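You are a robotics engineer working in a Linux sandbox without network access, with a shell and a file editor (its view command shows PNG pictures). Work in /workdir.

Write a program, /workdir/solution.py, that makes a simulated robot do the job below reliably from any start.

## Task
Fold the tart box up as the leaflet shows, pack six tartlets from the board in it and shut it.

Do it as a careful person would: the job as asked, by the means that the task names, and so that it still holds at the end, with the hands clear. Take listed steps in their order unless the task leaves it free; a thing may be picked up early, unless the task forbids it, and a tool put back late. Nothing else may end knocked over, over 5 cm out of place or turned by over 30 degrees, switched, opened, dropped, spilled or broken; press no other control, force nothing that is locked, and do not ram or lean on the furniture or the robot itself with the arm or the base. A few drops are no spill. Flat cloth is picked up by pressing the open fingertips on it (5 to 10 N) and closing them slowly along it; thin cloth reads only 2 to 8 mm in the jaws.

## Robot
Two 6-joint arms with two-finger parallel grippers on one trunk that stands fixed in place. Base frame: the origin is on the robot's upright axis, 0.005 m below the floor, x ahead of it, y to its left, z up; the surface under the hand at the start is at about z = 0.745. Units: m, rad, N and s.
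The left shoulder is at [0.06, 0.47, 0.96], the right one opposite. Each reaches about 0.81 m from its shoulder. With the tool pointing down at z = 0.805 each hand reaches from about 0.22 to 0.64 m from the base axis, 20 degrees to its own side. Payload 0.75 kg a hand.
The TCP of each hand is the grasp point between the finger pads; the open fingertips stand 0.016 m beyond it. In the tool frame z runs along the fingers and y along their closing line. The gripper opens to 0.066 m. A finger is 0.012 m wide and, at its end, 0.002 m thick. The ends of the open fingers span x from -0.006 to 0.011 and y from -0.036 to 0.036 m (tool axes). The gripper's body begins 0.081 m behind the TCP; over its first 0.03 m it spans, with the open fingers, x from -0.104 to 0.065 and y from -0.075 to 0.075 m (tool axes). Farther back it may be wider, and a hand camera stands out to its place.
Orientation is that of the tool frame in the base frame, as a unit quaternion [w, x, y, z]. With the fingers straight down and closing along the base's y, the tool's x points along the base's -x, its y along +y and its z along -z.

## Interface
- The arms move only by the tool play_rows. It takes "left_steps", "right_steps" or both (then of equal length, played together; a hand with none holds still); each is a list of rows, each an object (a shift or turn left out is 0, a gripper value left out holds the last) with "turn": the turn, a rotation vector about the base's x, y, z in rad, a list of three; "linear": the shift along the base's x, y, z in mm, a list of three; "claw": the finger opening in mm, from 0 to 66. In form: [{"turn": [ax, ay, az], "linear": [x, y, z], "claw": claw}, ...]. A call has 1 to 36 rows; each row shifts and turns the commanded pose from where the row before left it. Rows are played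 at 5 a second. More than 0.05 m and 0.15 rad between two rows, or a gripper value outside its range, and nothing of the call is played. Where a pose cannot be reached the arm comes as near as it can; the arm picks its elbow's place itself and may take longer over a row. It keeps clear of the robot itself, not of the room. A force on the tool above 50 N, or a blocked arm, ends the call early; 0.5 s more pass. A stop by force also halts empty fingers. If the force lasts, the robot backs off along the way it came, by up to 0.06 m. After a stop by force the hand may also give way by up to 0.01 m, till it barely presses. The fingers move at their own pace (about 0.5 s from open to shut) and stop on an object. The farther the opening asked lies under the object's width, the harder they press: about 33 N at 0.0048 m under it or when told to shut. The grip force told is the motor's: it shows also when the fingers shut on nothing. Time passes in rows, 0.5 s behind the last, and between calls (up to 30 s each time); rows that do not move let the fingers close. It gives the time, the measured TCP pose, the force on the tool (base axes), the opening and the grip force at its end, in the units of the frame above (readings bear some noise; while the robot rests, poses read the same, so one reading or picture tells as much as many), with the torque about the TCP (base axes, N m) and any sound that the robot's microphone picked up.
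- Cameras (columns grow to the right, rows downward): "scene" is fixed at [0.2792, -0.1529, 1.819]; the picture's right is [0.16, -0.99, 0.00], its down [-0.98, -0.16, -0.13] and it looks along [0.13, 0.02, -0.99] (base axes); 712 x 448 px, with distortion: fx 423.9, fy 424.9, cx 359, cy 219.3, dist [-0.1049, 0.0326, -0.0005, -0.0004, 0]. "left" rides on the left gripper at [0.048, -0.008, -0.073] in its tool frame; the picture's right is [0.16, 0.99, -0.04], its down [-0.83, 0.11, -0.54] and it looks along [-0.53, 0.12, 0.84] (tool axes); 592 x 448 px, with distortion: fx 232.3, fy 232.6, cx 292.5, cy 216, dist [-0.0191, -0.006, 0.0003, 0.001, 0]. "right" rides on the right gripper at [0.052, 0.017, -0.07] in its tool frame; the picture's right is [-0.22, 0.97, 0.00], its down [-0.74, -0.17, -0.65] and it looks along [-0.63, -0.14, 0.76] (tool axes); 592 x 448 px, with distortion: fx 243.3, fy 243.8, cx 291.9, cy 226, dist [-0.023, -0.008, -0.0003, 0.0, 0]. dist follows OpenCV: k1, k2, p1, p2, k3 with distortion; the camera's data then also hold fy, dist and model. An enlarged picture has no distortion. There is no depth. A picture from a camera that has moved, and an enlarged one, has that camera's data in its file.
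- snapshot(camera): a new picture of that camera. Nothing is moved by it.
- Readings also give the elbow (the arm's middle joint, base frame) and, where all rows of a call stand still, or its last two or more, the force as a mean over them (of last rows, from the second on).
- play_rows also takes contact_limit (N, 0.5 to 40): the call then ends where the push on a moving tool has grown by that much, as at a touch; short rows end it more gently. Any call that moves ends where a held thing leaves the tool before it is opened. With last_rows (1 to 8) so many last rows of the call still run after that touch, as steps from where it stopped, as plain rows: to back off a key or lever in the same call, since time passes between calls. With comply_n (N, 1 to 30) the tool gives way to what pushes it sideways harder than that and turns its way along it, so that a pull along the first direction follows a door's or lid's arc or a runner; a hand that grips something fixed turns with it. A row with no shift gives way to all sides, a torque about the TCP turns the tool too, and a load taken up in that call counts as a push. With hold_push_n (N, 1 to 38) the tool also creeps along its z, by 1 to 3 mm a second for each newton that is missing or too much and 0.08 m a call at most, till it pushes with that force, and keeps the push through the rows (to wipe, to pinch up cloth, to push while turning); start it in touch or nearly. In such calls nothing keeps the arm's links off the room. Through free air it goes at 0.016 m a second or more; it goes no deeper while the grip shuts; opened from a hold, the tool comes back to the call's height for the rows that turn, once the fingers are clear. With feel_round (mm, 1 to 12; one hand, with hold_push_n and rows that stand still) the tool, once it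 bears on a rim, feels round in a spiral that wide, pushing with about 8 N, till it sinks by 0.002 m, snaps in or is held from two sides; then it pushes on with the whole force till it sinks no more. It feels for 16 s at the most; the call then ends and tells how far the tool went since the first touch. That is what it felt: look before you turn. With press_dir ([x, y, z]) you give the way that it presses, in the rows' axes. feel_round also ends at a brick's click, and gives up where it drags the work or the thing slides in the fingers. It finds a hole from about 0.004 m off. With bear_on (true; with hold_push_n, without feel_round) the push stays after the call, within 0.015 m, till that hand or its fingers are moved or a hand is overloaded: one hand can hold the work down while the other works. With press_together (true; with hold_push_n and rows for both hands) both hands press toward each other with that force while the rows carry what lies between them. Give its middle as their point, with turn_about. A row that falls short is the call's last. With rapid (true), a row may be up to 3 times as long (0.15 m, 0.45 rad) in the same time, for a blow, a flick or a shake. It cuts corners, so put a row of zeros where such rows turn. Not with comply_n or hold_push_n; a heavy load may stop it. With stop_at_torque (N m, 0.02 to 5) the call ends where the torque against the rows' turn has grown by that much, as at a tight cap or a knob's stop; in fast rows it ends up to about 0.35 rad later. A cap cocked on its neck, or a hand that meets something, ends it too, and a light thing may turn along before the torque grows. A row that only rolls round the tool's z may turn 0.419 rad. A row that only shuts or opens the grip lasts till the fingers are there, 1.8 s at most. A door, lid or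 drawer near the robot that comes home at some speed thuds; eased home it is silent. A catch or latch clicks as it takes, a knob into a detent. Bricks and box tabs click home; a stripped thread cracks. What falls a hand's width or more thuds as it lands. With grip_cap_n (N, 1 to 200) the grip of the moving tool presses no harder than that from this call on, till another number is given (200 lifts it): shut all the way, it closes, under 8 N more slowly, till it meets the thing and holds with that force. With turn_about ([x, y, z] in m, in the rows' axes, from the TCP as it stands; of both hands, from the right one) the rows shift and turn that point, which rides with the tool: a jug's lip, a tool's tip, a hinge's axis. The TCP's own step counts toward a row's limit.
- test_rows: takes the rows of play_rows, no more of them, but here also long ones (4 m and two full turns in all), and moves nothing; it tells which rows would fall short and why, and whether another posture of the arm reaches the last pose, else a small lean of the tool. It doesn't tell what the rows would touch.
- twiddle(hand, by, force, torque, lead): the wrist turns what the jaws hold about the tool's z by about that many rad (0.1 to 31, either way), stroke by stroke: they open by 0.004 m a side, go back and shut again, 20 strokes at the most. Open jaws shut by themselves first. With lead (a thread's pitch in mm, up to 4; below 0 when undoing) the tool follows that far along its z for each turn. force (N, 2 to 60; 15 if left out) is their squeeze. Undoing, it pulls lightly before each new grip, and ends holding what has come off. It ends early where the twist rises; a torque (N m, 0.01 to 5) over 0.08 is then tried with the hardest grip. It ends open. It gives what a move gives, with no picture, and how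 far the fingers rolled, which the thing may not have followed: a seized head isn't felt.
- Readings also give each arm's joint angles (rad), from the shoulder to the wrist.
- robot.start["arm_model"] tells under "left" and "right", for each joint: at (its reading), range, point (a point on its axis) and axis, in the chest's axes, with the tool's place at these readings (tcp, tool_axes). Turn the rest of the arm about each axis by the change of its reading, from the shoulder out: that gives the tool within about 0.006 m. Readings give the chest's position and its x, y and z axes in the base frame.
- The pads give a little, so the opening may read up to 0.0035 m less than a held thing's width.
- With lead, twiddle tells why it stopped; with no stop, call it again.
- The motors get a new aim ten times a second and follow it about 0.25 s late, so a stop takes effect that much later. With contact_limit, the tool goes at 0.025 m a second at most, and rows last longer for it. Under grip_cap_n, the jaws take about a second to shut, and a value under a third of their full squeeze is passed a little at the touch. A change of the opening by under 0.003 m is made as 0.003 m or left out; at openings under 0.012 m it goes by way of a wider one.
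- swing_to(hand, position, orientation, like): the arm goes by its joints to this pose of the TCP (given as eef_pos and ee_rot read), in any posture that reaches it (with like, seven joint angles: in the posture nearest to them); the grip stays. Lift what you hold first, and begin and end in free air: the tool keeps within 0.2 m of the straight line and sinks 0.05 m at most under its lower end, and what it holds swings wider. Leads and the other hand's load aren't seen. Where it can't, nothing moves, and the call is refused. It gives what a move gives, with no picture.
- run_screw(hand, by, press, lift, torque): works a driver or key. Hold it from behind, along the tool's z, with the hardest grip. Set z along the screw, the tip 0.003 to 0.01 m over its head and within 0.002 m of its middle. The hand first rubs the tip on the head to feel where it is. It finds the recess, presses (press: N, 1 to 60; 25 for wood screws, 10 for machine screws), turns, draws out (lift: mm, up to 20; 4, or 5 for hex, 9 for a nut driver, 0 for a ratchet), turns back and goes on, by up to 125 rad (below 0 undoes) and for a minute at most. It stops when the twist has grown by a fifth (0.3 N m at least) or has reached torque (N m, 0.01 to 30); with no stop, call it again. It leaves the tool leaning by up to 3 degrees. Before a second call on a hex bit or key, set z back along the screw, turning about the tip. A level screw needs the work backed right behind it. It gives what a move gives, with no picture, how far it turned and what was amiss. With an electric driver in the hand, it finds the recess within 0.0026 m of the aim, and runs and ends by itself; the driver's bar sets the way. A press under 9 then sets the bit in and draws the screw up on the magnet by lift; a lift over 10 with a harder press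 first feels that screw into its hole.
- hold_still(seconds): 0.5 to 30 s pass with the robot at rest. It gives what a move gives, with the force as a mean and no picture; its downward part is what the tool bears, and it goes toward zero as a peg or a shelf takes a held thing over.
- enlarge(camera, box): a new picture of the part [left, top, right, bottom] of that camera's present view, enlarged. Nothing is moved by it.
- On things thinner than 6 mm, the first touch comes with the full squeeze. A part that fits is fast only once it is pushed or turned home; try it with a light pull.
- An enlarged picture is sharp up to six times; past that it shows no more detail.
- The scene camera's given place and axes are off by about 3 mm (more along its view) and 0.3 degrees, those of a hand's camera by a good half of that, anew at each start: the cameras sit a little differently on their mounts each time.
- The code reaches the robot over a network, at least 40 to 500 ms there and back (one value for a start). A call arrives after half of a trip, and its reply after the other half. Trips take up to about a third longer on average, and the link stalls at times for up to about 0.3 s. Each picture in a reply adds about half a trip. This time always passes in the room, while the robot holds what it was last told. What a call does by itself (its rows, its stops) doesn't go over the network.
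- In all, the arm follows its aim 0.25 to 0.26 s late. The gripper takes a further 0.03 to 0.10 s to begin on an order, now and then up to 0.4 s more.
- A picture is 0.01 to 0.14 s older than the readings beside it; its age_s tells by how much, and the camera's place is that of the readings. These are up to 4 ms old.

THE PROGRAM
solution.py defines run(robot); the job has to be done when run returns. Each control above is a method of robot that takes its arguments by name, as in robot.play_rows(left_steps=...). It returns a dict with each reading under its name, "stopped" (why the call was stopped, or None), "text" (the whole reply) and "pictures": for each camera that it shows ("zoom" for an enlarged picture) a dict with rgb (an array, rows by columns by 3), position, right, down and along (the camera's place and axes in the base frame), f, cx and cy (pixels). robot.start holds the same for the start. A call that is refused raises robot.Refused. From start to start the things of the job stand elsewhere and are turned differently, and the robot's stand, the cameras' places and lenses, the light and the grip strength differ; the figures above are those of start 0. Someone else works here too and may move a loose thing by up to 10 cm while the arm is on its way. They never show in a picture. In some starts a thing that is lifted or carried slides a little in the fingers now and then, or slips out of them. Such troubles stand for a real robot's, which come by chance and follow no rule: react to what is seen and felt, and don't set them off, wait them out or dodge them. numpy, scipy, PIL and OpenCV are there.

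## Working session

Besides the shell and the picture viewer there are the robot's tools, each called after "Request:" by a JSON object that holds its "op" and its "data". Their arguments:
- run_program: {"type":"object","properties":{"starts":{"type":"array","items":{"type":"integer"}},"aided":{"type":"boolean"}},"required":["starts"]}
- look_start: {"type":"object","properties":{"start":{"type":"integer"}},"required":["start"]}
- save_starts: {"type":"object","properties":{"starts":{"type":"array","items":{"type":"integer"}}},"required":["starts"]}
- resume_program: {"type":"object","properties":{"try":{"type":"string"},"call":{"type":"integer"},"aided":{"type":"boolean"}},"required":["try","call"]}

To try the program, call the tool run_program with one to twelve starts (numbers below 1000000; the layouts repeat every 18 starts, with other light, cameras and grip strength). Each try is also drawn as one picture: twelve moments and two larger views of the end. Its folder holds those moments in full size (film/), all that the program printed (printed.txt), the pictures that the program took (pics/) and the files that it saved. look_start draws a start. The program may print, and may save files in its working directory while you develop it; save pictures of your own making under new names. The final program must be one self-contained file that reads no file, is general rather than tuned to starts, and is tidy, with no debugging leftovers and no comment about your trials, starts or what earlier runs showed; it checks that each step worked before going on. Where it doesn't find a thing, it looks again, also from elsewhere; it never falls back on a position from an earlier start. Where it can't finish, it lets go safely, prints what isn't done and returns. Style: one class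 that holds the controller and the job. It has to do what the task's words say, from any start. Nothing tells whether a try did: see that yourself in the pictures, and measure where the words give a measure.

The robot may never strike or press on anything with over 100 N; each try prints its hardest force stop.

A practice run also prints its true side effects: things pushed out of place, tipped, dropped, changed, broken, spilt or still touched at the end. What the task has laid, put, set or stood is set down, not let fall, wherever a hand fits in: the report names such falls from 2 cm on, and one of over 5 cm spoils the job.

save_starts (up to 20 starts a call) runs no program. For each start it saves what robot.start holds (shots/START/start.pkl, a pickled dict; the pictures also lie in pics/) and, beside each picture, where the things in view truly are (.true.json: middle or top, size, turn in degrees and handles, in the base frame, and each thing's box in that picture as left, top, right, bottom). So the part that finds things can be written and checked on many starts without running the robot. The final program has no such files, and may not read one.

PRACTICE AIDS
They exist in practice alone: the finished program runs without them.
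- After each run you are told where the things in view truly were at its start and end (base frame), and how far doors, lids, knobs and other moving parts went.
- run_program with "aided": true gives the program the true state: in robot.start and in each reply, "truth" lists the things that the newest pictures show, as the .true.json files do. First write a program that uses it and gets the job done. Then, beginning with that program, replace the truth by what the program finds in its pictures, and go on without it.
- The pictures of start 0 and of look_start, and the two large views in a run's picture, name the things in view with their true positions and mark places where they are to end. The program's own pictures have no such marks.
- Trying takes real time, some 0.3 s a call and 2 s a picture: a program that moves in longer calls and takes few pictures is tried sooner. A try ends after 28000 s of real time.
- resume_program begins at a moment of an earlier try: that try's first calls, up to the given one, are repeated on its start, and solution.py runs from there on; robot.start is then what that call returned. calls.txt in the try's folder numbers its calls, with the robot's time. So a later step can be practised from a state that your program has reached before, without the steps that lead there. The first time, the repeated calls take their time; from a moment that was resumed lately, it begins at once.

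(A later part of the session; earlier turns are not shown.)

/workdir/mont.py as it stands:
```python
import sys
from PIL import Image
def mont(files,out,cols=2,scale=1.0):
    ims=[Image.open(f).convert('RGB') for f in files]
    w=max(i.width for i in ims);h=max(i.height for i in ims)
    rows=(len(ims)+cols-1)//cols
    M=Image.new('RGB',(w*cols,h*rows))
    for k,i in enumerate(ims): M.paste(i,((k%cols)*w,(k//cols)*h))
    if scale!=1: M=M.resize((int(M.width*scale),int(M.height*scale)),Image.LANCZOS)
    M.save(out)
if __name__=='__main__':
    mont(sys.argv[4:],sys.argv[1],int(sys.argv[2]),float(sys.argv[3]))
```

Request:
{"op": "run_program", "data": {"starts": [0], "aided": true}}

```text
start 0: the program crashed; ended at 27 s after 19 calls; force stops 0; side effects: none; picture: runs/003_start0/film.png
truly, at the start (base frame, m): tart box middle [0.489, 0.026, 0.746], turned 1.0 degrees; tartlet middle [0.425, -0.313, 0.768], turned 105.0 degrees; tart box inside top [0.489, 0.028, 0.748], turned 1.0 degrees; tartlet middle [0.349, -0.245, 0.768], turned 62.0 degrees; tartlet middle [0.51, -0.229, 0.768], turned 155.0 degrees; tartlet middle [0.356, -0.321, 0.768], turned 125.0 degrees; tartlet middle [0.518, -0.314, 0.768], turned 135.0 degrees; tartlet middle [0.426, -0.248, 0.768], turned 60.0 degrees; tart box left side middle [0.369, 0.024, 0.746], turned to 0.0 degrees (shut 90.0, open 0.0); tart box left front ear middle [0.372, -0.089, 0.746], turned to -0.0 degrees (shut 90.0, open 0.0); board middle [0.438, -0.294, 0.751], turned 87.0 degrees; tart box left back ear middle [0.366, 0.133, 0.746], turned to 0.0 degrees (shut 90.0, open 0.0); tart box front wall middle [0.491, -0.084, 0.746], turned to -0.0 degrees (shut 90.0, open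 0.0); tart box wall top middle [0.492, -0.111, 0.746], turned to -0.0 degrees (shut 90.0, open 0.0); tart box back wall middle [0.486, 0.137, 0.746], turned to -0.0 degrees (shut 90.0, open 0.0); tart box inner wall middle [0.493, -0.137, 0.746], turned to 0.0 degrees (shut 90.0, open 0.0)
truly, at the end (base frame, m): tart box middle [0.489, 0.026, 0.746], turned 1.0 degrees; tartlet middle [0.425, -0.313, 0.768], turned 105.0 degrees; tart box inside top [0.489, 0.028, 0.748], turned 1.0 degrees; tartlet middle [0.349, -0.245, 0.768], turned 62.0 degrees; tartlet middle [0.51, -0.229, 0.768], turned 155.0 degrees; tartlet middle [0.356, -0.321, 0.768], turned 125.0 degrees; tartlet middle [0.518, -0.314, 0.768], turned 135.0 degrees; tartlet middle [0.426, -0.248, 0.768], turned 60.0 degrees; board middle [0.438, -0.294, 0.751], turned 87.0 degrees; tart box left front ear middle [0.372, -0.089, 0.746], turned to -0.0 degrees (shut 90.0, open 0.0); tart box inner wall middle [0.493, -0.137, 0.746], turned to 0.0 degrees (shut 90.0, open 0.0); tart box wall top middle [0.492, -0.111, 0.746], turned to -0.0 degrees (shut 90.0, open 0.0); tart box lid flap middle [0.482, 0.342, 0.746], turned to 0.0 degrees (shut 90.0, open 0.0); tart box front wall middle [0.491, -0.084, 0.746], turned to -0.0 degrees (shut 90.0, open 0.0); tart box left lid wing middle [0.374, 0.242, 0.746], turned to 0.0 degrees (shut 90.0, open 0.0); tart box left side middle [0.369, 0.024, 0.746], turned to 0.0 degrees (shut 90.0, open 0.0)
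truly, parts that move: tart box left side turns from 90 (shut) to 0 (open) degrees: 0 at the start, 0 to 0 on the way, 0 at the end; tart box left front ear turns from 90 (shut) to 0 (open) degrees: -0 at the start, -0 to -0 on the way, -0 at the end; tart box left back ear turns from 90 (shut) to 0 (open) degrees: 0 at the start, 0 to 0 on the way, 0 at the end; tart box front wall turns from 90 (shut) to 0 (open) degrees: -0 at the start, -0 to -0 on the way, -0 at the end; tart box wall top turns from 90 (shut) to 0 (open) degrees: -0 at the start, -0 to -0 on the way, -0 at the end; tart box back wall turns from 90 (shut) to 0 (open) degrees: -0 at the start, -0 to -0 on the way, -0 at the end; tart box inner wall turns from 90 (shut) to 0 (open) degrees: 0 at the start, 0 to 0 on the way, 0 at the end; tart box left lid wing turns from 90 (shut) to 0 (open) degrees: 0 at the start, 0 to 0 on the way, 0 at the end
] 16
x+50 t 5.8 real 1.0 [0.3341, 0.1972, 0.991] [-0.006, 0.003, 1.0, 0.005] [-4.9, 3.3, -1.7] 0.0661 None [] 16
x+1 t 7.0 real 0.9 [0.3346, 0.1967, 0.991] [-0.006, 0.003, 1.0, 0.005] [-4.1, 3.3, -1.9] 0.0661 None [] 16
x+1 t 8.0 real 0.6 [0.336, 0.1969, 0.9908] [-0.006, 0.003, 1.0, 0.005] [-4.0, 2.4, -1.2] 0.0661 None [] 16
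x+1 t 9.1 real 0.6 [0.3363, 0.1972, 0.9907] [-0.006, 0.003, 1.0, 0.005] [-3.9, 3.2, -1.1] 0.0661 None [] 16
x+1 t 10.2 real 0.6 [0.3373, 0.1968, 0.9899] [-0.007, 0.003, 1.0, 0.006] [-3.6, 3.7, -1.3] 0.0661 None [] 16
x-1 t 11.2 real 0.6 [0.3374, 0.1968, 0.9899] [-0.007, 0.003, 1.0, 0.006] [-5.7, 3.6, -1.5] 0.0661 None [] 16
x-1 t 12.3 real 0.9 [0.3375, 0.1966, 0.9904] [-0.006, 0.003, 1.0, 0.006] [-4.2, 3.6, -1.3] 0.0661 None [] 16
x-1 t 13.3 real 0.6 [0.3375, 0.1966, 0.9904] [-0.006, 0.003, 1.0, 0.006] [-0.2, -1.1, 0.5] 0.0661 None [] 16
x-1 t 14.4 real 0.6 [0.3376, 0.1964, 0.9905] [-0.006, 0.003, 1.0, 0.006] [1.3, -0.9, 0.8] 0.0661 None [] 16
z-100 t 16.3 real 1.0 [0.3363, 0.197, 0.8958] [-0.002, 0.004, 1.0, 0.002] [0.8, 0.1, 1.7] 0.0661 None [] 16
z+1 t 17.4 real 0.9 [0.3363, 0.197, 0.8947] [-0.002, 0.004, 1.0, 0.002] [-0.1, 0.5, 1.9] 0.0661 None [] 16
z+1 t 18.4 real 0.5 [0.3359, 0.1974, 0.8947] [-0.003, 0.004, 1.0, 0.003] [-0.1, 0.5, 1.1] 0.0661 None [] 16
z+1 t 19.5 real 0.6 [0.3353, 0.1978, 0.8948] [-0.004, 0.003, 1.0, 0.004] [-0.5, -0.6, 0.5] 0.0661 None [] 16
z+1 t 20.6 real 0.6 [0.3352, 0.198, 0.8948] [-0.004, 0.003, 1.0, 0.004] [-0.7, 1.1, 1.2] 0.0661 None [] 16
z+96 t 22.2 real 0.9 [0.3355, 0.1975, 0.9822] [-0.013, 0.004, 1.0, 0.013] [-0.2, -0.7, -3.6] 0.0661 None [] 16
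y+300 t 25.9 real 2.3 [0.3337, 0.6119, 0.9908] [-0.007, 0.002, 1.0, -0.005] [-3.8, -1.8, -1.7] 0.0661 None [] 16
Traceback (most recent call last):
  File "solution.py", line 17, in run
    t0=time.time(); r=robot.snapshot(camera='scene'); show('snap',r,t0); print([t['name'] for t in r['truth']])
                                                      ~~~~^^^^^^^^^^^^^
  File "solution.py", line 4, in show
    print(tag,'t',r['time'],'real %.1f'%(time.time()-t0),r['left_eef_pos'],r['left_ee_rot'],r['left_contact_force'],r['left_finger_gap'],r['stopped'],list(r['pictures'].keys()),len(r.get('truth',[])))
                  ~^^^^^^^^
KeyError: 'time'
```

```bash
cd /workdir; cut -c1-3500 runs/002*/printed.txt; ls runs/002*/pics
```

```text
cut: 'runs/002*/printed.txt': No such file or directory
ls: cannot access 'runs/002*/pics': No such file or directory
```

```bash
cd /workdir && ls runs; head -40 runs/003*/printed.txt | cut -c1-900; ls runs/003*/pics
```

```text
001_start0
003_start0
start t 0.0 real 0.0 [0.2874, -0.0044, 0.9847] [-0.005, 0.003, 1.0, 0.01] [0.2, -0.5, 0.0] 0.0661 None ['scene', 'right', 'left'] 16
y+200 t 2.7 real 1.5 [0.2867, 0.1939, 0.9899] [-0.007, 0.002, 1.0, 0.009] [3.7, -4.8, 0.9] 0.0661 None [] 16
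time: 2.7
left_eef_pos: [0.2867, 0.1939, 0.9899]
left_ee_rot: [-0.007, 0.002, 1.0, 0.009]
left_contact_force: [3.7, -4.8, 0.9]
left_torque: [0.05, 0.07, 0.08]
left_finger_gap: 0.0661
left_grip_force: 0.1
left_joint angles: [0.883, 0.035, 0.0, 1.766, 0.002, 1.365, 0.878]
left_elbow: [0.104, 0.4159, 1.258]
right_eef_pos: [0.3041, -0.3472, 0.9883]
right_ee_rot: [-0.009, 0.0, 1.0, -0.004]
right_contact_force: [0.8, 0.8, 0.5]
right_torque: [-0.08, 0.03, -0.03]
right_finger_gap: 0.0661
right_grip_force: 0.1
right_joint angles: [0.466, -0.237, 0.0, 2.07, 0.002, 1.328, 0.464]
right_elbow: [0.0491, -0.4761, 1.2662]
left joints allow a turn about the tool's z of: [3.84, -2.094]
chest position: [-0.0002, 0.0001, 0.9601]
chest axes: [[1.0, 0.0, 0.0], [0.0, 1.0, 0.0], [0.0, 0.0, 1.0]]
dict_keys(['stopped', 'text', 'time', 'left_eef_pos', 'left_ee_rot', 'left_contact_force', 'left_torque', 'left_finger_gap', 'left_grip_force', 'left_joint angles', 'left_elbow', 'right_eef_pos', 'right_ee_rot', 'right_contact_force', 'right_torque', 'right_finger_gap', 'right_grip_force', 'right_joint angles', 'right_elbow', "left joints allow a turn about the tool's z of", 'chest position', 'chest axes', 'truth', 'pictures'])
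still t 4.0 real 0.7 [0.2864, 0.1943, 0.9896] [-0.008, 0.002, 1.0, 0.009] [4.3, -5.0, 0.9] 0.0661 None [] 16
x+50 t 5.8 real 1.0 [0.3341, 0.1972, 0.991] [-0.006, 0.003, 1.0, 0.005] [-4.9, 3.3, -1.7] 0.0661 None [] 16
x+1 t 7.0 real 0.9 [0.3346, 0.1967, 0.991] [-0.006, 0.003, 1.0, 0.005] [-4.1, 3.3, -1.9] 0.0661 None [] 16
x+1 t 8.0 real 0.6 [0.336, 0.1969, 0.9908] [-0.006, 0.003, 1.0, 0.005] [-4.0, 2.4, -1.2] 0.0661 None [] 16
x+1 t 9.1 real 0.6 [0.3363, 0.1972, 0.9907] [-0.006, 0.003, 1.0, 0.005] [-3.9, 3.2, -1.1] 0.0661 None [] 16
x+1 t 10.2 real 0.6 [0.3373, 0.1968, 0.9899] [-0.007, 0.003, 1.0, 0.006] [-3.6, 3.7, -1.3] 0.0661 None [] 16
x-1 t 11.2 real 0.6 [0.3374, 0.1968, 0.9899] [-0.007, 0.003, 1.0, 0.006] [-5.7, 3.6, -1.5] 0.0661 None [] 16
x-1 t 12.3 real 0.9 [0.3375, 0.1966, 0.9904] [-0.006, 0.003, 1.0, 0.006] [-4.2, 3.6, -1.3] 0.0661 None [] 16
x-1 t 13.3 real 0.6 [0.3375, 0.1966, 0.9904] [-0.006, 0.003, 1.0, 0.006] [-0.2, -1.1, 0.5] 0.0661 None [] 16
x-1 t 14.4 real 0.6 [0.3376, 0.1964, 0.9905] [-0.006, 0.003, 1.0, 0.006] [1.3, -0.9, 0.8] 0.0661 None [] 16
z-100 t 16.3 real 1.0 [0.3363, 0.197, 0.8958] [-0.002, 0.004, 1.0, 0.002] [0.8, 0.1, 1.7] 0.0661 None [] 16
z+1 t 17.4 real 0.9 [0.3363, 0.197, 0.8947] [-0.002, 0.004, 1.0, 0.002] [-0.1, 0.5, 1.9] 0.0661 None [] 16
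z+1 t 18.4 real 0.5 [0.3359, 0.1974, 0.8947] [-0.003, 0.004, 1.0, 0.003] [-0.1, 0.5, 1.1] 0.0661 None [] 16
z+1 t 19.5 real 0.6 [0.3353, 0.1978, 0.8948] [-0.004, 0.003, 1.0, 0.004] [-0.5, -0.6, 0.5] 0.0661 None [] 16
z+1 t 20.6 real 0.6 [0.3352, 0.198, 0.8948] [-0.004, 0.003, 1.0, 0.004] [-0.7, 1.1, 1.2] 0.0661 None [] 16
z+96 t 22.2 real 0.9 [0.3355, 0.1975, 0.9822] [-0.013, 0.004, 1.0, 0.013] [-0.2, -0.7, -3.6] 0.0661 None [] 16
y+300 t 25.9 real 2.3 [0.3337, 0.6119, 0.9908] [-0.007, 0.002, 1.0, -0.005] [-3.8, -1.8, -1.7] 0.0661 None [] 16
000_left.json
000_left.png
000_right.json
000_right.png
000_scene.json
000_scene.png
023_scene.json
023_scene.png
```

```bash
cd /workdir && mkdir -p dev && cat > dev/lib0.py <<'EOF'
import time, pickle
import numpy as np, cv2
from scipy.spatial.transform import Rotation as Rot
np.set_printoptions(suppress=True, linewidth=200, precision=4)
A=lambda *a: np.array(a,float)
def unit(v): v=np.asarray(v,float); return v/np.linalg.norm(v)
def rot(v): return Rot.from_rotvec(v).as_matrix()
def rotvec(R): return Rot.from_matrix(R).as_rotvec()
def rx(a): return rot([a,0,0])
def ry(a): return rot([0,a,0])
def rz(a): return rot([0,0,a])
def qmat(q): return Rot.from_quat([q[1],q[2],q[3],q[0]]).as_matrix()
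rad=np.radians
DOWN=np.diag([-1.,1,-1])
def frame(z,y):
    z=unit(z); y=np.asarray(y,float); y=unit(y-z*(y@z)); return np.c_[np.cross(y,z),y,z]
SH={'left':A(0.06,0.47,0.96),'right':A(0.06,-0.47,0.96)}
L1,L2,L3,OFF=0.30585,0.3,0.1998,0.196
LO=A(-3.054,-1.815,0.035,-3.054,-1.83,-3.054); HI=A(3.054,1.22,3.106,3.054,2.199,3.054)
def joints(h,r):
    q=np.array(r[h+'_joint angles'])[[0,1,3,4,5,6]]
    return q*A(-1,1,1,-1,1,-1) if h=='left' else q
def fk(h,q,full=False):
    R1=rz(q[0]); e=SH[h]+R1@ry(q[1]+OFF)@A(0,0,L1)
    R3=R1@ry(q[1]+q[2]); w=e+R3[:,2]*L2
    R4=R3@rz(q[3]); R=R4@ry(q[4])@rz(q[5]); p=w+R[:,2]*L3
    if full:
        ax=np.array([[0,0,1],R1[:,1],R1[:,1],R3[:,2],R4[:,1],R[:,2]]); pt=np.array([SH[h],SH[h],e,w,w,w])
        return p,R,e,w,np.r_[np.cross(ax,p-pt).T,ax.T]
    return p,R
def ik(h,p,R,flip=False):
    w=p-R[:,2]*L3-SH[h]; r=np.hypot(w[0],w[1]); d=np.linalg.norm(w)
    c=(d*d-L1*L1-L2*L2)/(2*L1*L2)
    if abs(c)>1: return None
    b=np.arccos(c); a=np.arctan2(r,w[2])-np.arctan2(L2*np.sin(b),L1+L2*c)
    q0=np.arctan2(w[1],w[0]); M=(rz(q0)@ry(a+b)).T@R; s=-1 if flip else 1
    return A(q0,a-OFF,b+OFF,np.arctan2(s*M[1,2],s*M[0,2]),s*np.arccos(np.clip(M[2,2],-1,1)),np.arctan2(s*M[2,1],-s*M[2,0]))
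class Rig:
    def __init__(s,robot):
        s.robot=robot; s.r=robot.start; s.log=[]; s.T={}
        s.cmd={h:s.meas(h) for h in SH}; s.claw={h:s.r[h+'_finger_gap']*1000 for h in SH}
        s.note('start',s.r)
    def meas(s,h): return np.array(s.r[h+'_eef_pos']),qmat(s.r[h+'_ee_rot'])
    def note(s,tag,r):
        if 'time' in r: s.r=r
        s.fresh=set()
        for t in r.get('truth',[]): n=t['name'].replace('tart box ',''); s.T[n]=t; s.fresh.add(n)
        d={k:v for k,v in r.items() if k!='pictures'}; d['tag']=tag; d['cmd']=dict(s.cmd)
        d['pictures']=r.get('pictures',{}); s.log.append(d)
    def save(s): pickle.dump(s.log,open('log.pkl','wb'))
    def rows(s,h,way,v=0.02,w=0.12):
        out=[]
        for wp in way:
            p,R=wp[:2]; p0,R0=s.cmd[h]
            p=p0 if p is None else np.asarray(p,float); R=R0 if R is None else R
            d=p-p0; t=rotvec(R@R0.T); n=int(max(1,np.ceil(np.linalg.norm(d)/v),np.ceil(np.linalg.norm(t)/w)))
            for i in range(n):
                row={'linear':list(d/n*1000),'turn':list(t/n)}
                if len(wp)>2: row['claw']=float(wp[2])
                out.append(row)
            s.cmd[h]=(p,R)
        return out
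    def go(s,tag='',left=None,right=None,v=0.02,w=0.12,quiet=False,**k):
        rows={h:s.rows(h,x,v,w) for h,x in (('left',left),('right',right)) if x is not None}
        n=max(map(len,rows.values()))
        for x in rows.values(): x+=[{'linear':[0,0,0]}]*(n-len(x))
        for i in range(0,n,36):
            r=s.robot.play_rows(**{h+'_steps':x[i:i+36] for h,x in rows.items()},**k); s.note(tag,r)
            extra=[l for l in r['text'].split('\n') if not l.startswith(('time','left_','right_','chest','left joints','right joints'))]
            if extra or r['stopped']: print('  !!',r['stopped'],extra)
        if not quiet: s.show(tag,rows.keys())
    def show(s,tag,hs):
        o='%d %s:'%(len(s.log)-1,tag)
        for h in hs:
            p,R=s.meas(h); o+=' %s p%s e%s F%s g%.1f'%(h[0],np.round(p*1000,1),np.round((p-s.cmd[h][0])*1000,1),s.r[h+'_contact_force'],s.r[h+'_finger_gap']*1000)
        if 'tart box' in s.T:
            b=s.T['tart box']; o+=' box%s y%g t%g'%(b['centre'],b['yaw'],b['tilt'])
        o+=' '+' '.join('%s=%g'%(''.join(w[0] for w in n.split()),t['now']) for n,t in s.T.items() if n in s.fresh and abs(t.get('now',0))>0.6)
        print(o)
    def snap(s,c,tag=''): r=s.robot.snapshot(camera=c); s.note(tag,r); return r['pictures'][c]
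    def zoom(s,c,box,tag=''): r=s.robot.enlarge(camera=c,box=[int(b) for b in box]); s.note(tag,r); return r['pictures']['zoom']
    def boxframe(s):
        b=s.T['tart box']; c=np.array(b['centre']); c[2]=b['foot_top_z'][0]; return c,rz(rad(b['yaw']))
def run(robot):
    g=Rig(robot)
    try: exp(g)
    finally: g.save()
EOF
cat > dev/e1.py <<'EOF'
def exp(g):
    g.go('away',left=[(A(.3,.62,1.0),DOWN)],right=[(A(.3,-.5,1.0),DOWN)],v=0.04)
    g.zoom('scene',[170,115,385,250])
    for b in ([172,118,282,188],[172,175,282,245],[275,122,385,192],[275,178,385,248]): g.zoom('scene',b)
    print(g.T['lid flap'] if 'lid flap' in g.T else None,g.T.get('lid'))
    # hand views of the blank
    for p,R in [(A(.38,.25,.9),DOWN),(A(.38,.10,.9),DOWN),(A(.40,.05,.82),DOWN),(A(.42,.1,.80),rz(-1.2)@DOWN),(A(.45,.1,.85),rx(-.6)@rz(1.57)@DOWN),(A(.45,.0,.80),rx(-.8)@rz(1.57)@DOWN),(A(.40,.1,.85),rx(-.6)@DOWN),(A(.35,.1,.85),ry(-.5)@DOWN),(A(.40,.25,.80),DOWN)]:
        print(ik('left',p,R))
        g.go('view',left=[(p,R),(p,R),(p,R)],v=0.03); g.snap('left')
        q=joints('left',g.r); pp,RR=fk('left',q); print('  fk',(pp-g.meas('left')[0])*1000,rotvec(RR@g.meas('left')[1].T))
    print(g.T.get('lid'))
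    # gripper seen from the scene camera
    for claw,R in [(66,frame([0,-1,0],[1,0,0])),(0,frame([0,-1,0],[1,0,0])),(0,frame([0,-1,0],[0,0,1]))]:
        p=A(.28,-.1,1.15); print(ik('left',p,R))
        g.go('side',left=[(A(.35,.1,1.0),None),(p,R,claw),(p,R),(p,R)] if claw else [(p,R,claw),(p,R),(p,R)],v=0.03); g.zoom('scene',[130,190,370,345]); g.snap('left')
EOF
cat > mk.sh <<'EOF'
#!/bin/bash
cd /workdir; cat "$@" > solution.py; python3 -m py_compile solution.py
EOF
chmod +x mk.sh; ./mk.sh dev/lib0.py dev/e1.py
```

```text
(no output)
```

Request:
{"op": "run_program", "data": {"starts": [0], "aided": true}}

```text
start 0: the program ran to its end; ended at 56 s after 33 calls; force stops 0; side effects: none; picture: runs/004_start0/film.png
truly, at the start (base frame, m): tart box middle [0.489, 0.026, 0.746], turned 1.0 degrees; tartlet middle [0.425, -0.313, 0.768], turned 105.0 degrees; tart box inside top [0.489, 0.028, 0.748], turned 1.0 degrees; tartlet middle [0.349, -0.245, 0.768], turned 62.0 degrees; tartlet middle [0.51, -0.229, 0.768], turned 155.0 degrees; tartlet middle [0.356, -0.321, 0.768], turned 125.0 degrees; tartlet middle [0.518, -0.314, 0.768], turned 135.0 degrees; tartlet middle [0.426, -0.248, 0.768], turned 60.0 degrees; tart box left side middle [0.369, 0.024, 0.746], turned to 0.0 degrees (shut 90.0, open 0.0); tart box left front ear middle [0.372, -0.089, 0.746], turned to -0.0 degrees (shut 90.0, open 0.0); board middle [0.438, -0.294, 0.751], turned 87.0 degrees; tart box left back ear middle [0.366, 0.133, 0.746], turned to 0.0 degrees (shut 90.0, open 0.0); tart box front wall middle [0.491, -0.084, 0.746], turned to -0.0 degrees (shut 90.0, open 0.0); tart box wall top middle [0.492, -0.111, 0.746], turned to -0.0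 degrees (shut 90.0, open 0.0); tart box back wall middle [0.486, 0.137, 0.746], turned to -0.0 degrees (shut 90.0, open 0.0); tart box inner wall middle [0.493, -0.137, 0.746], turned to 0.0 degrees (shut 90.0, open 0.0)
truly, at the end (base frame, m): tart box middle [0.489, 0.026, 0.746], turned 1.0 degrees; tartlet middle [0.425, -0.313, 0.768], turned 105.0 degrees; tart box inside top [0.489, 0.028, 0.748], turned 1.0 degrees; tartlet middle [0.349, -0.245, 0.768], turned 62.0 degrees; tartlet middle [0.51, -0.229, 0.768], turned 155.0 degrees; tartlet middle [0.356, -0.321, 0.768], turned 125.0 degrees; tartlet middle [0.518, -0.314, 0.768], turned 135.0 degrees; tartlet middle [0.426, -0.248, 0.768], turned 60.0 degrees; board middle [0.438, -0.294, 0.751], turned 87.0 degrees; tart box left front ear middle [0.372, -0.089, 0.746], turned to -0.0 degrees (shut 90.0, open 0.0); tart box left side middle [0.369, 0.024, 0.746], turned to 0.0 degrees (shut 90.0, open 0.0)
truly, parts that move: tart box left side turns from 90 (shut) to 0 (open) degrees: 0 at the start, 0 to 0 on the way, 0 at the end; tart box left front ear turns from 90 (shut) to 0 (open) degrees: -0 at the start, -0 to -0 on the way, -0 at the end; tart box left back ear turns from 90 (shut) to 0 (open) degrees: 0 at the start, 0 to 0 on the way, 0 at the end; tart box front wall turns from 90 (shut) to 0 (open) degrees: -0 at the start, -0 to -0 on the way, -0 at the end; tart box wall top turns from 90 (shut) to 0 (open) degrees: -0 at the start, -0 to -0 on the way, -0 at the end; tart box back wall turns from 90 (shut) to 0 (open) degrees: -0 at the start, -0 to -0 on the way, -0 at the end; tart box inner wall turns from 90 (shut) to 0 (open) degrees: 0 at the start, 0 to 0 on the way, 0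 at the end; tart box lid flap turns from 90 (shut) to 0 (open) degrees: 0 at the start, 0 to 0 on the way, 0 at the end
.5287  1.344   0.      1.2689 -0.8577]
9 view: l p[376.6 101.8 905.3] e[-3.4  1.8  5.3] F[-5.0, 6.0, 0.2] g66.1 box[0.489, 0.026, 0.746] y1 t0 
  fk [ 0.3168  0.2677 -0.209 ] [ 0.0004 -0.     -0.0009]
[-0.8903  0.8123  1.1101  0.      1.2192 -0.8903]
11 view: l p[397.5  54.1 824.8] e[-2.5  4.1  4.8] F[-5.6, 6.8, 0.8] g66.1 box[0.489, 0.026, 0.746] y1 t0 
  fk [-0.3181  0.0819 -0.117 ] [ 0.0005  0.0012 -0.0006]
[-0.7991  0.7577  1.288   0.      1.0959  0.4009]
13 view: l p[415.2 101.7 795.7] e[-4.8  1.7 -4.3] F[2.7, -2.5, -1.9] g66.1 box[0.489, 0.026, 0.746] y1 t0 
  fk [-0.2284  0.872  -0.8978] [0.001  0.0026 0.0004]
[-0.583   0.5837  1.5598 -0.7315  0.7834 -1.6777]
15 view: l p[450.3 104.1 845.1] e[ 0.3  4.1 -4.9] F[5.7, -3.7, -3.6] g66.1 box[0.489, 0.026, 0.746] y1 t0 
  fk [ 0.0601 -0.1403 -0.2154] [-0.0014  0.0002 -0.0015]
[-0.6973  0.8491  1.3416 -1.0721  0.6767 -1.4859]
17 view: l p[447.7   4.4 802.7] e[-2.3  4.4  2.7] F[-5.9, 4.6, 2.9] g66.1 box[0.489, 0.026, 0.746] y1 t0 
  fk [-0.0518 -0.0182  0.015 ] [-0.0007 -0.0012 -0.0006]
[-0.6476  0.4742  1.7602 -0.7966  0.6814 -0.0706]
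19 view: l p[396.5  99.7 849.6] e[-3.5 -0.3 -0.4] F[5.7, -5.2, -3.0] g66.1 box[0.489, 0.026, 0.746] y1 t0 
  fk [-0.2322  0.1548 -0.5985] [ 0.0014  0.0019 -0.0017]
[-1.0874  0.4315  1.7922  0.6471  0.7811 -1.5243]
21 view: l p[348.3 104.3 857.1] e[-1.7  4.3  7.1] F[-2.2, 5.4, 1.7] g66.1 box[0.489, 0.026, 0.746] y1 t0 
  fk [-0.3942  0.0095 -0.4761] [ 0.001   0.0007 -0.002 ]
[-0.5743  0.4531  1.8648  0.      0.8237 -0.5743]
23 view: l p[397.5 251.8 809.1] e[-2.5  1.8  9.1] F[-4.6, 2.7, 0.9] g66.1 box[0.489, 0.026, 0.746] y1 t0 
  fk [0.3643 0.2551 0.5141] [-0.001  -0.0004  0.0007]
{'name': 'tart box lid', 'centre': [0.484, 0.242, 0.746], 'moves': 'turns', 'axis': [1.0, 0.02, 0.0], 'pivot': [0.486, 0.16, 0.746], 'now': 0.0, 'shut_open': [90.0, 0.0]}
[-1.0346  0.286   1.5582 -1.9973  0.5958  2.0728]
25 side: l p[ 278.8 -102.7 1149.1] e[-1.2 -2.7 -0.9] F[-3.7, 5.7, 0.1] g66.1 box[0.489, 0.026, 0.746] y1 t0 
[-1.0346  0.286   1.5582 -1.9973  0.5958  2.0728]
28 side: l p[ 278.5 -102.8 1149.2] e[-1.5 -2.8 -0.8] F[-3.8, 5.9, -0.7] g0.0 box[0.489, 0.026, 0.746] y1 t0 
[-1.0346  0.286   1.5582 -1.9973  0.5958 -2.6396]
  !! None ['left hand out of reach, approached as far as the arm can: row 11 (row 11: joint 6 at its end (1 is at the shoulder); short by 0.001 m and 0.087 rad)']
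31 side: l p[ 280.7 -103.4 1146.6] e[ 0.7 -3.4 -3.4] F[-2.9, 3.8, -1.3] g0.0 box[0.489, 0.026, 0.746] y1 t0
```

```bash
cd /workdir && P=runs/004_start0/pics; ls $P | grep png | tr '\n' ' '; F=($(ls $P/*.png | tail -n +4)); python3 mont.py /tmp/a.png 2 1 ${F[@]:1:4}; python3 mont.py /tmp/b.png 3 0.8 ${F[@]:5:9}; python3 mont.py /tmp/c.png 2 1 ${F[@]:14:5}
```

```text
000_left.png 000_right.png 000_scene.png 002_zoom.png 003_zoom.png 004_zoom.png 006_zoom.png 007_zoom.png 010_left.png 012_left.png 015_left.png 017_left.png 020_left.png 022_left.png 025_left.png 027_left.png 030_left.png 033_zoom.png 034_left.png 036_zoom.png 037_left.png 040_zoom.png 041_left.png 
```

View /tmp/b.png

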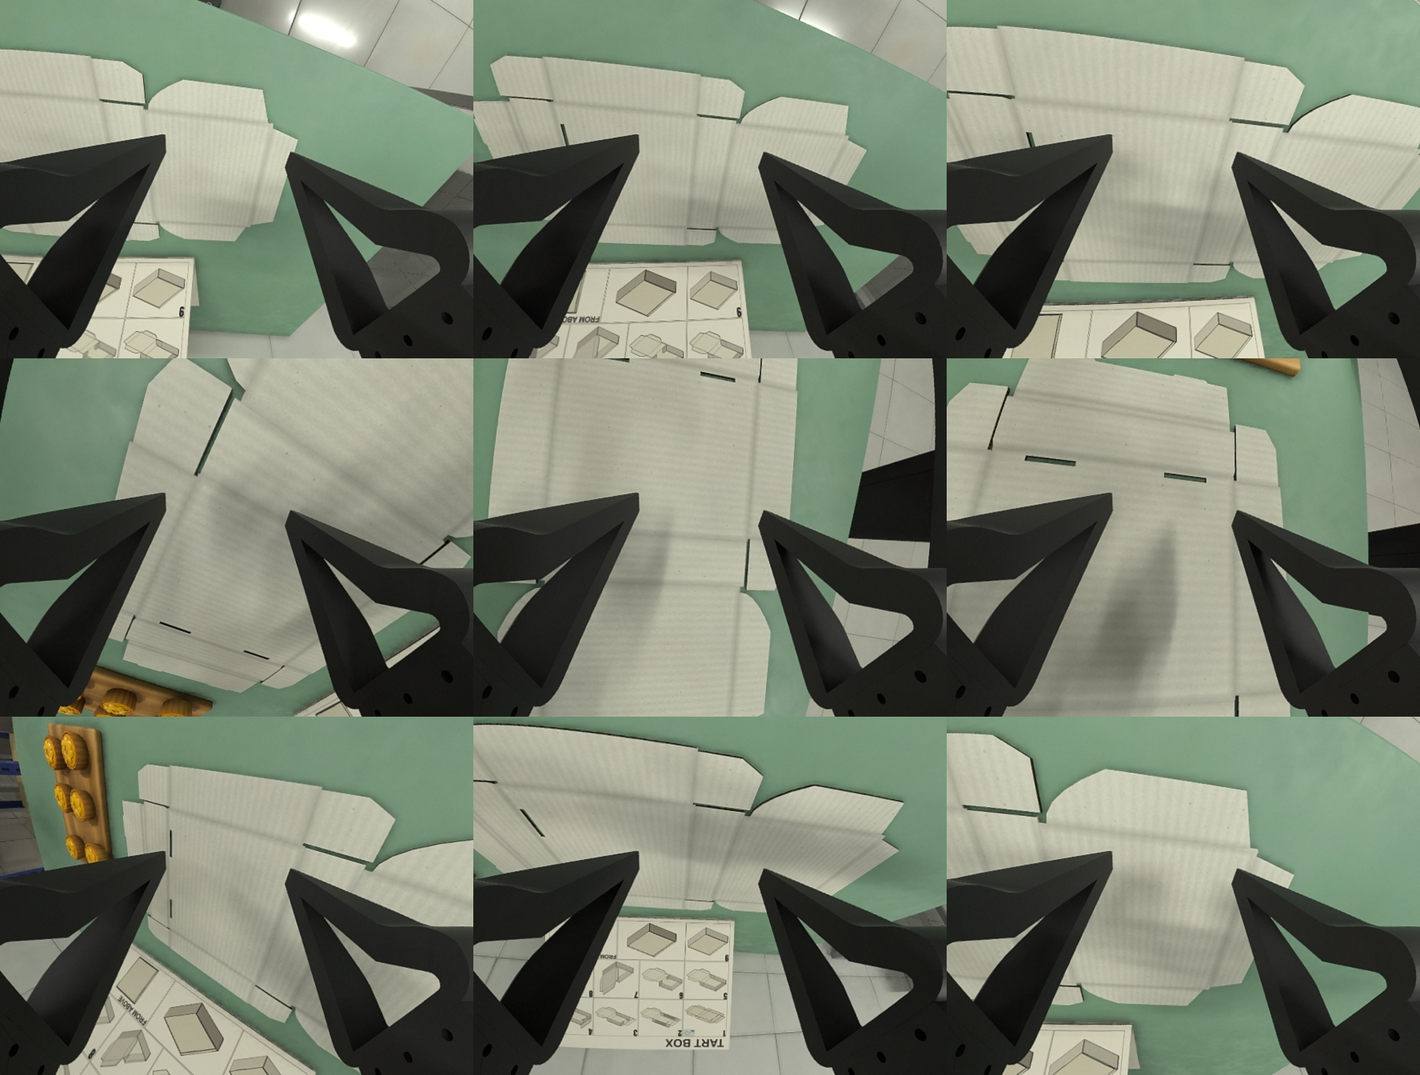

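View /tmp/c.png

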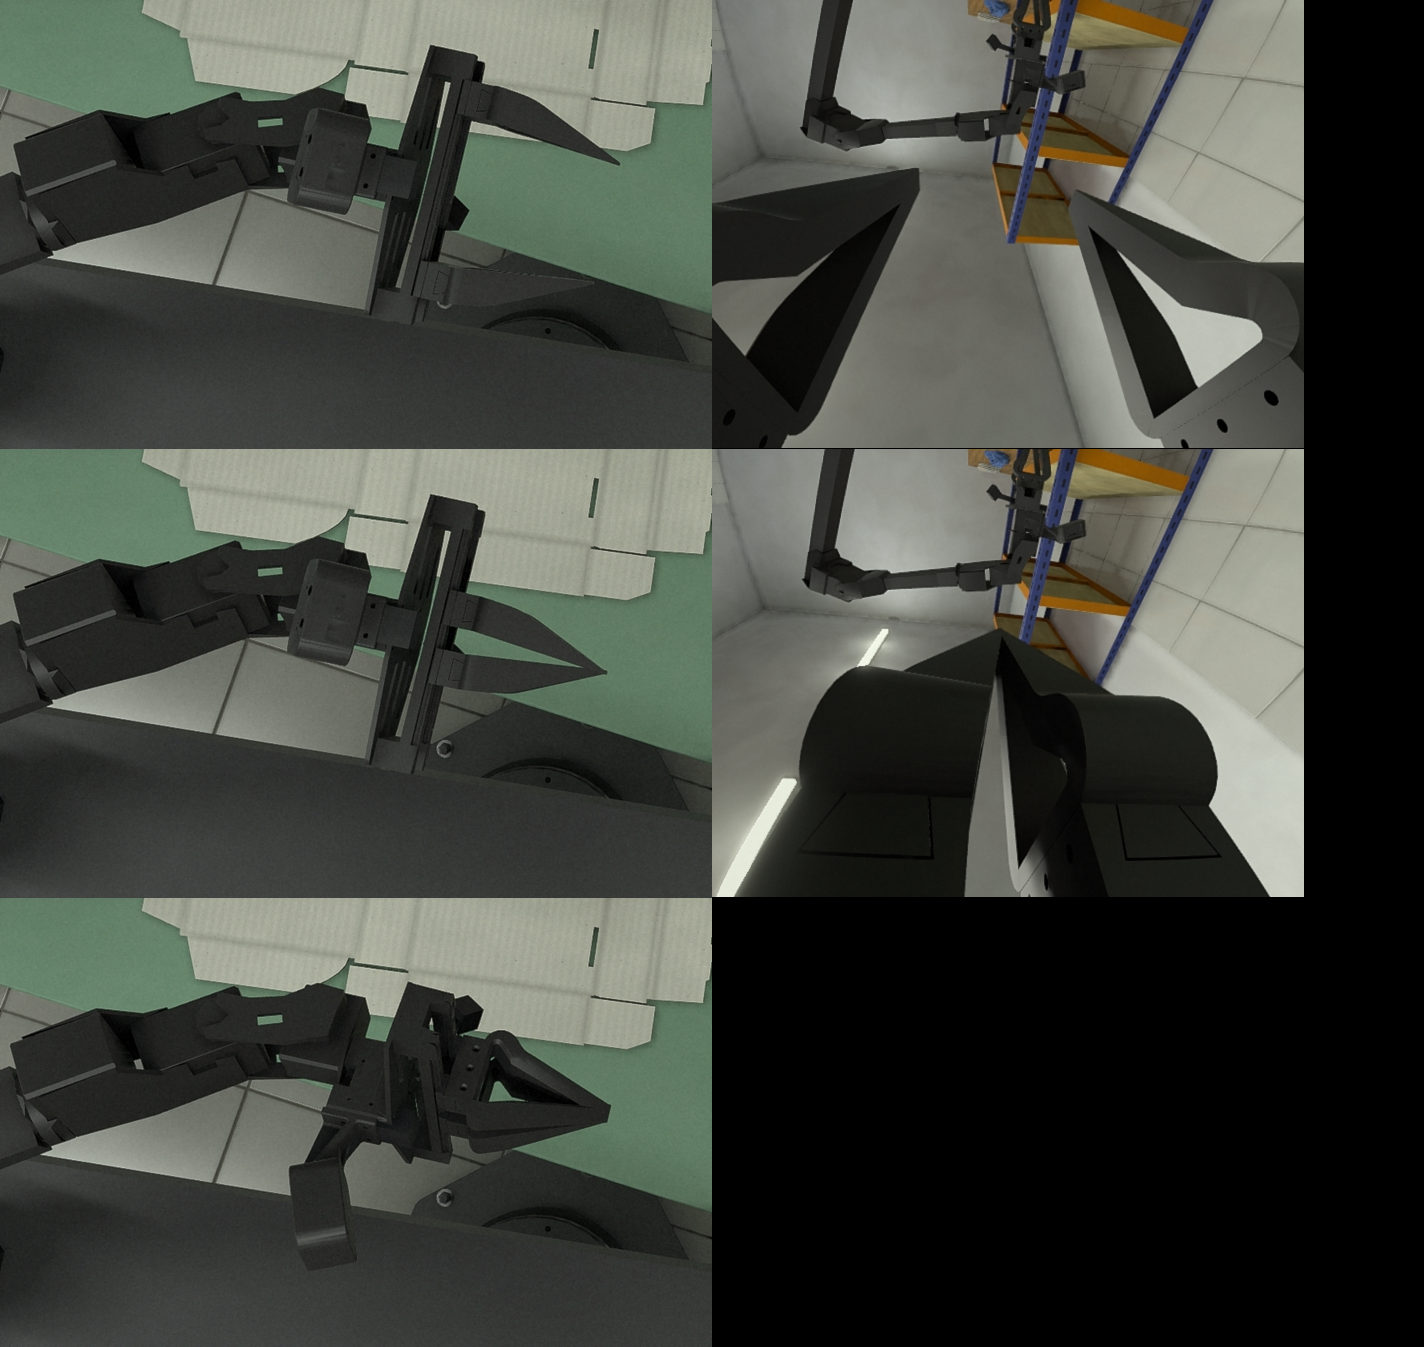

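```bash
cd /workdir && cat > dev/vis0.py <<'EOF'
import numpy as np, cv2, pickle
def proj(pic,P):
    d=np.asarray(P,float)-np.asarray(pic['position']); z=d@np.asarray(pic['along'])
    x=d@np.asarray(pic['right'])/z; y=d@np.asarray(pic['down'])/z
    k=pic.get('dist')
    if k is not None:
        r2=x*x+y*y; f=1+k[0]*r2+k[1]*r2*r2+k[4]*r2**3
        x,y=x*f+2*k[2]*x*y+k[3]*(r2+2*x*x),y*f+k[2]*(r2+2*y*y)+2*k[3]*x*y
    return np.stack([pic['cx']+pic['f']*x,pic['cy']+pic.get('fy',pic['f'])*y],-1)
def ortho(pic,c,R,xr,yr,z,res):
    X,Y=np.meshgrid(np.arange(xr[0],xr[1],res),np.arange(yr[0],yr[1],res),indexing='ij')
    P=np.stack([X,Y,np.full_like(X,z)],-1)@R.T+c
    uv=proj(pic,P).astype(np.float32)
    return cv2.remap(pic['rgb'],uv[...,0],uv[...,1],cv2.INTER_LINEAR)
EOF
python3 - <<'EOF'
import sys; sys.path.insert(0,'dev')
from lib0 import *; from vis0 import *
L=pickle.load(open('runs/004_start0/log.pkl','rb'))
Z=[l['pictures']['zoom'] for l in L if 'zoom' in l['pictures']]
print({k:v for k,v in Z[0].items() if k!='rgb'})
print({k:v for k,v in L[0]['pictures']['scene'].items() if k!='rgb'})
c=A(.489,.026,.745); R=rz(rad(1.25))
out=None
for z in Z[1:5]:
    o=ortho(z,c,R,(-.16,.16),(-.2,.35),.003,.00025)
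    out=o if out is None else np.where(cv2.erode((out.sum(-1)>0).astype(np.uint8),np.ones((5,5)))[...,None]>0,out,o)
f=out.astype(float); s=(f[...,0]/(f[...,1]+1))
m=((s>0.85)&(f[...,0]>110)).astype(np.uint8)
cs,_=cv2.findContours(m,cv2.RETR_LIST,cv2.CHAIN_APPROX_NONE)
for cc in cs:
    if cv2.contourArea(cc)>500:
        ap=cv2.approxPolyDP(cc,2.5,True)[:,0]
        print([(round(float(p[1]*.25-160),1),round(float(p[0]*.25-200),1)) for p in ap])
cv2.imwrite('/tmp/a.png',cv2.resize(out,None,fx=.6,fy=.6,interpolation=cv2.INTER_AREA)[...,::-1])
T={}
for l in L:
    for t in l.get('truth',[]): T[t['name']]=t
for n,t in T.items():
    if 'lid' in n or 'leaf' in n: print(t)
EOF
```

```text
{'position': array([ 0.2792, -0.1529,  1.819 ]), 'right': array([ 0.1579, -0.9874,  0.    ]), 'down': array([-0.9789, -0.1566, -0.131 ]), 'along': array([ 0.1293,  0.0207, -0.9914]), 'f': 1371.4, 'cx': 627.3, 'cy': 346.3, 'age_s': 0.081}
{'position': array([ 0.2792, -0.1529,  1.819 ]), 'right': array([ 0.1579, -0.9874,  0.    ]), 'down': array([-0.9789, -0.1566, -0.131 ]), 'along': array([ 0.1293,  0.0207, -0.9914]), 'f': 423.9, 'cx': 359.0, 'cy': 219.3, 'fy': 424.9, 'dist': array([-0.1049,  0.0326, -0.0005, -0.0004,  0.    ]), 'model': 'radial', 'age_s': 0.096}
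[(36.5, -80.0), (37.0, -75.5), (72.0, -75.2), (74.0, -76.2), (73.5, -80.5)]
[(-70.0, -80.2), (-69.5, -75.8), (-33.0, -75.8), (-32.5, -76.5), (-33.0, -80.8)]
[(-88.5, -183.8), (-68.8, -183.8), (-66.2, -186.8), (-35.8, -186.8), (-33.5, -183.8), (37.5, -183.2), (40.2, -186.5), (71.0, -186.2), (73.2, -183.2), (93.0, -183.2), (95.8, -132.8), (99.8, -132.2), (100.2, -130.2), (100.2, -91.8), (98.5, -85.0), (99.5, -81.5), (102.2, -82.2), (102.5, -141.0), (133.5, -141.0), (144.0, -121.0), (143.8, -82.2), (145.8, -80.8), (145.5, 85.8), (143.2, 86.8), (143.5, 120.2), (133.2, 140.2), (102.0, 140.0), (102.0, 86.8), (99.2, 86.0), (98.2, 89.0), (98.2, 136.0), (94.0, 137.5), (94.0, 142.0), (94.8, 142.8), (101.8, 144.2), (109.2, 149.2), (117.2, 158.0), (125.0, 170.0), (132.8, 185.8), (132.5, 277.5), (94.0, 292.8), (93.2, 299.5), (88.8, 299.5), (76.5, 338.0), (-74.2, 337.5), (-86.5, 299.0), (-90.8, 299.0), (-92.2, 297.8), (-92.2, 291.8), (-130.0, 276.2), (-129.8, 184.8), (-121.5, 168.5), (-112.8, 155.8), (-105.0, 147.8), (-98.2, 143.5), (-91.5, 142.0), (-91.2, 140.5), (-91.5, 136.2), (-95.0, 135.8), (-94.8, 89.8), (-96.2, 85.2), (-98.5, 85.8), (-98.5, 139.2), (-129.8, 139.5), (-140.2, 119.0), (-140.0, 85.5), (-142.0, 85.2), (-141.5, -82.2), (-140.2, -82.2), (-139.5, -84.0), (-139.5, -121.8), (-129.2, -141.5), (-98.2, -141.5), (-98.2, -82.8), (-97.8, -82.0), (-95.2, -82.8), (-95.5, -84.5), (-94.5, -85.5), (-96.0, -90.5), (-96.0, -132.2), (-91.8, -133.2)]
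{'name': 'tart box lid flap', 'centre': [0.482, 0.342, 0.746], 'handles': [[0.481, 0.354, 0.746]], 'moves': 'turns', 'axis': [1.0, 0.02, 0.0], 'pivot': [0.482, 0.323, 0.746], 'now': 0.0, 'shut_open': [90.0, 0.0]}
{'name': 'tart box left lid wing', 'centre': [0.374, 0.242, 0.746], 'handles': [[0.361, 0.253, 0.746]], 'moves': 'turns', 'axis': [-0.02, 1.0, 0.0], 'pivot': [0.392, 0.24, 0.746], 'now': 0.0, 'shut_open': [90.0, 0.0]}
{'name': 'tart box lid', 'centre': [0.484, 0.242, 0.746], 'moves': 'turns', 'axis': [1.0, 0.02, 0.0], 'pivot': [0.486, 0.16, 0.746], 'now': 0.0, 'shut_open': [90.0, 0.0]}
{'name': 'tart box right lid wing', 'centre': [0.594, 0.247, 0.746], 'handles': [[0.607, 0.258, 0.746]], 'moves': 'turns', 'axis': [0.02, -1.0, 0.0], 'pivot': [0.576, 0.244, 0.746], 'now': 0.0, 'shut_open': [90.0, 0.0]}
```

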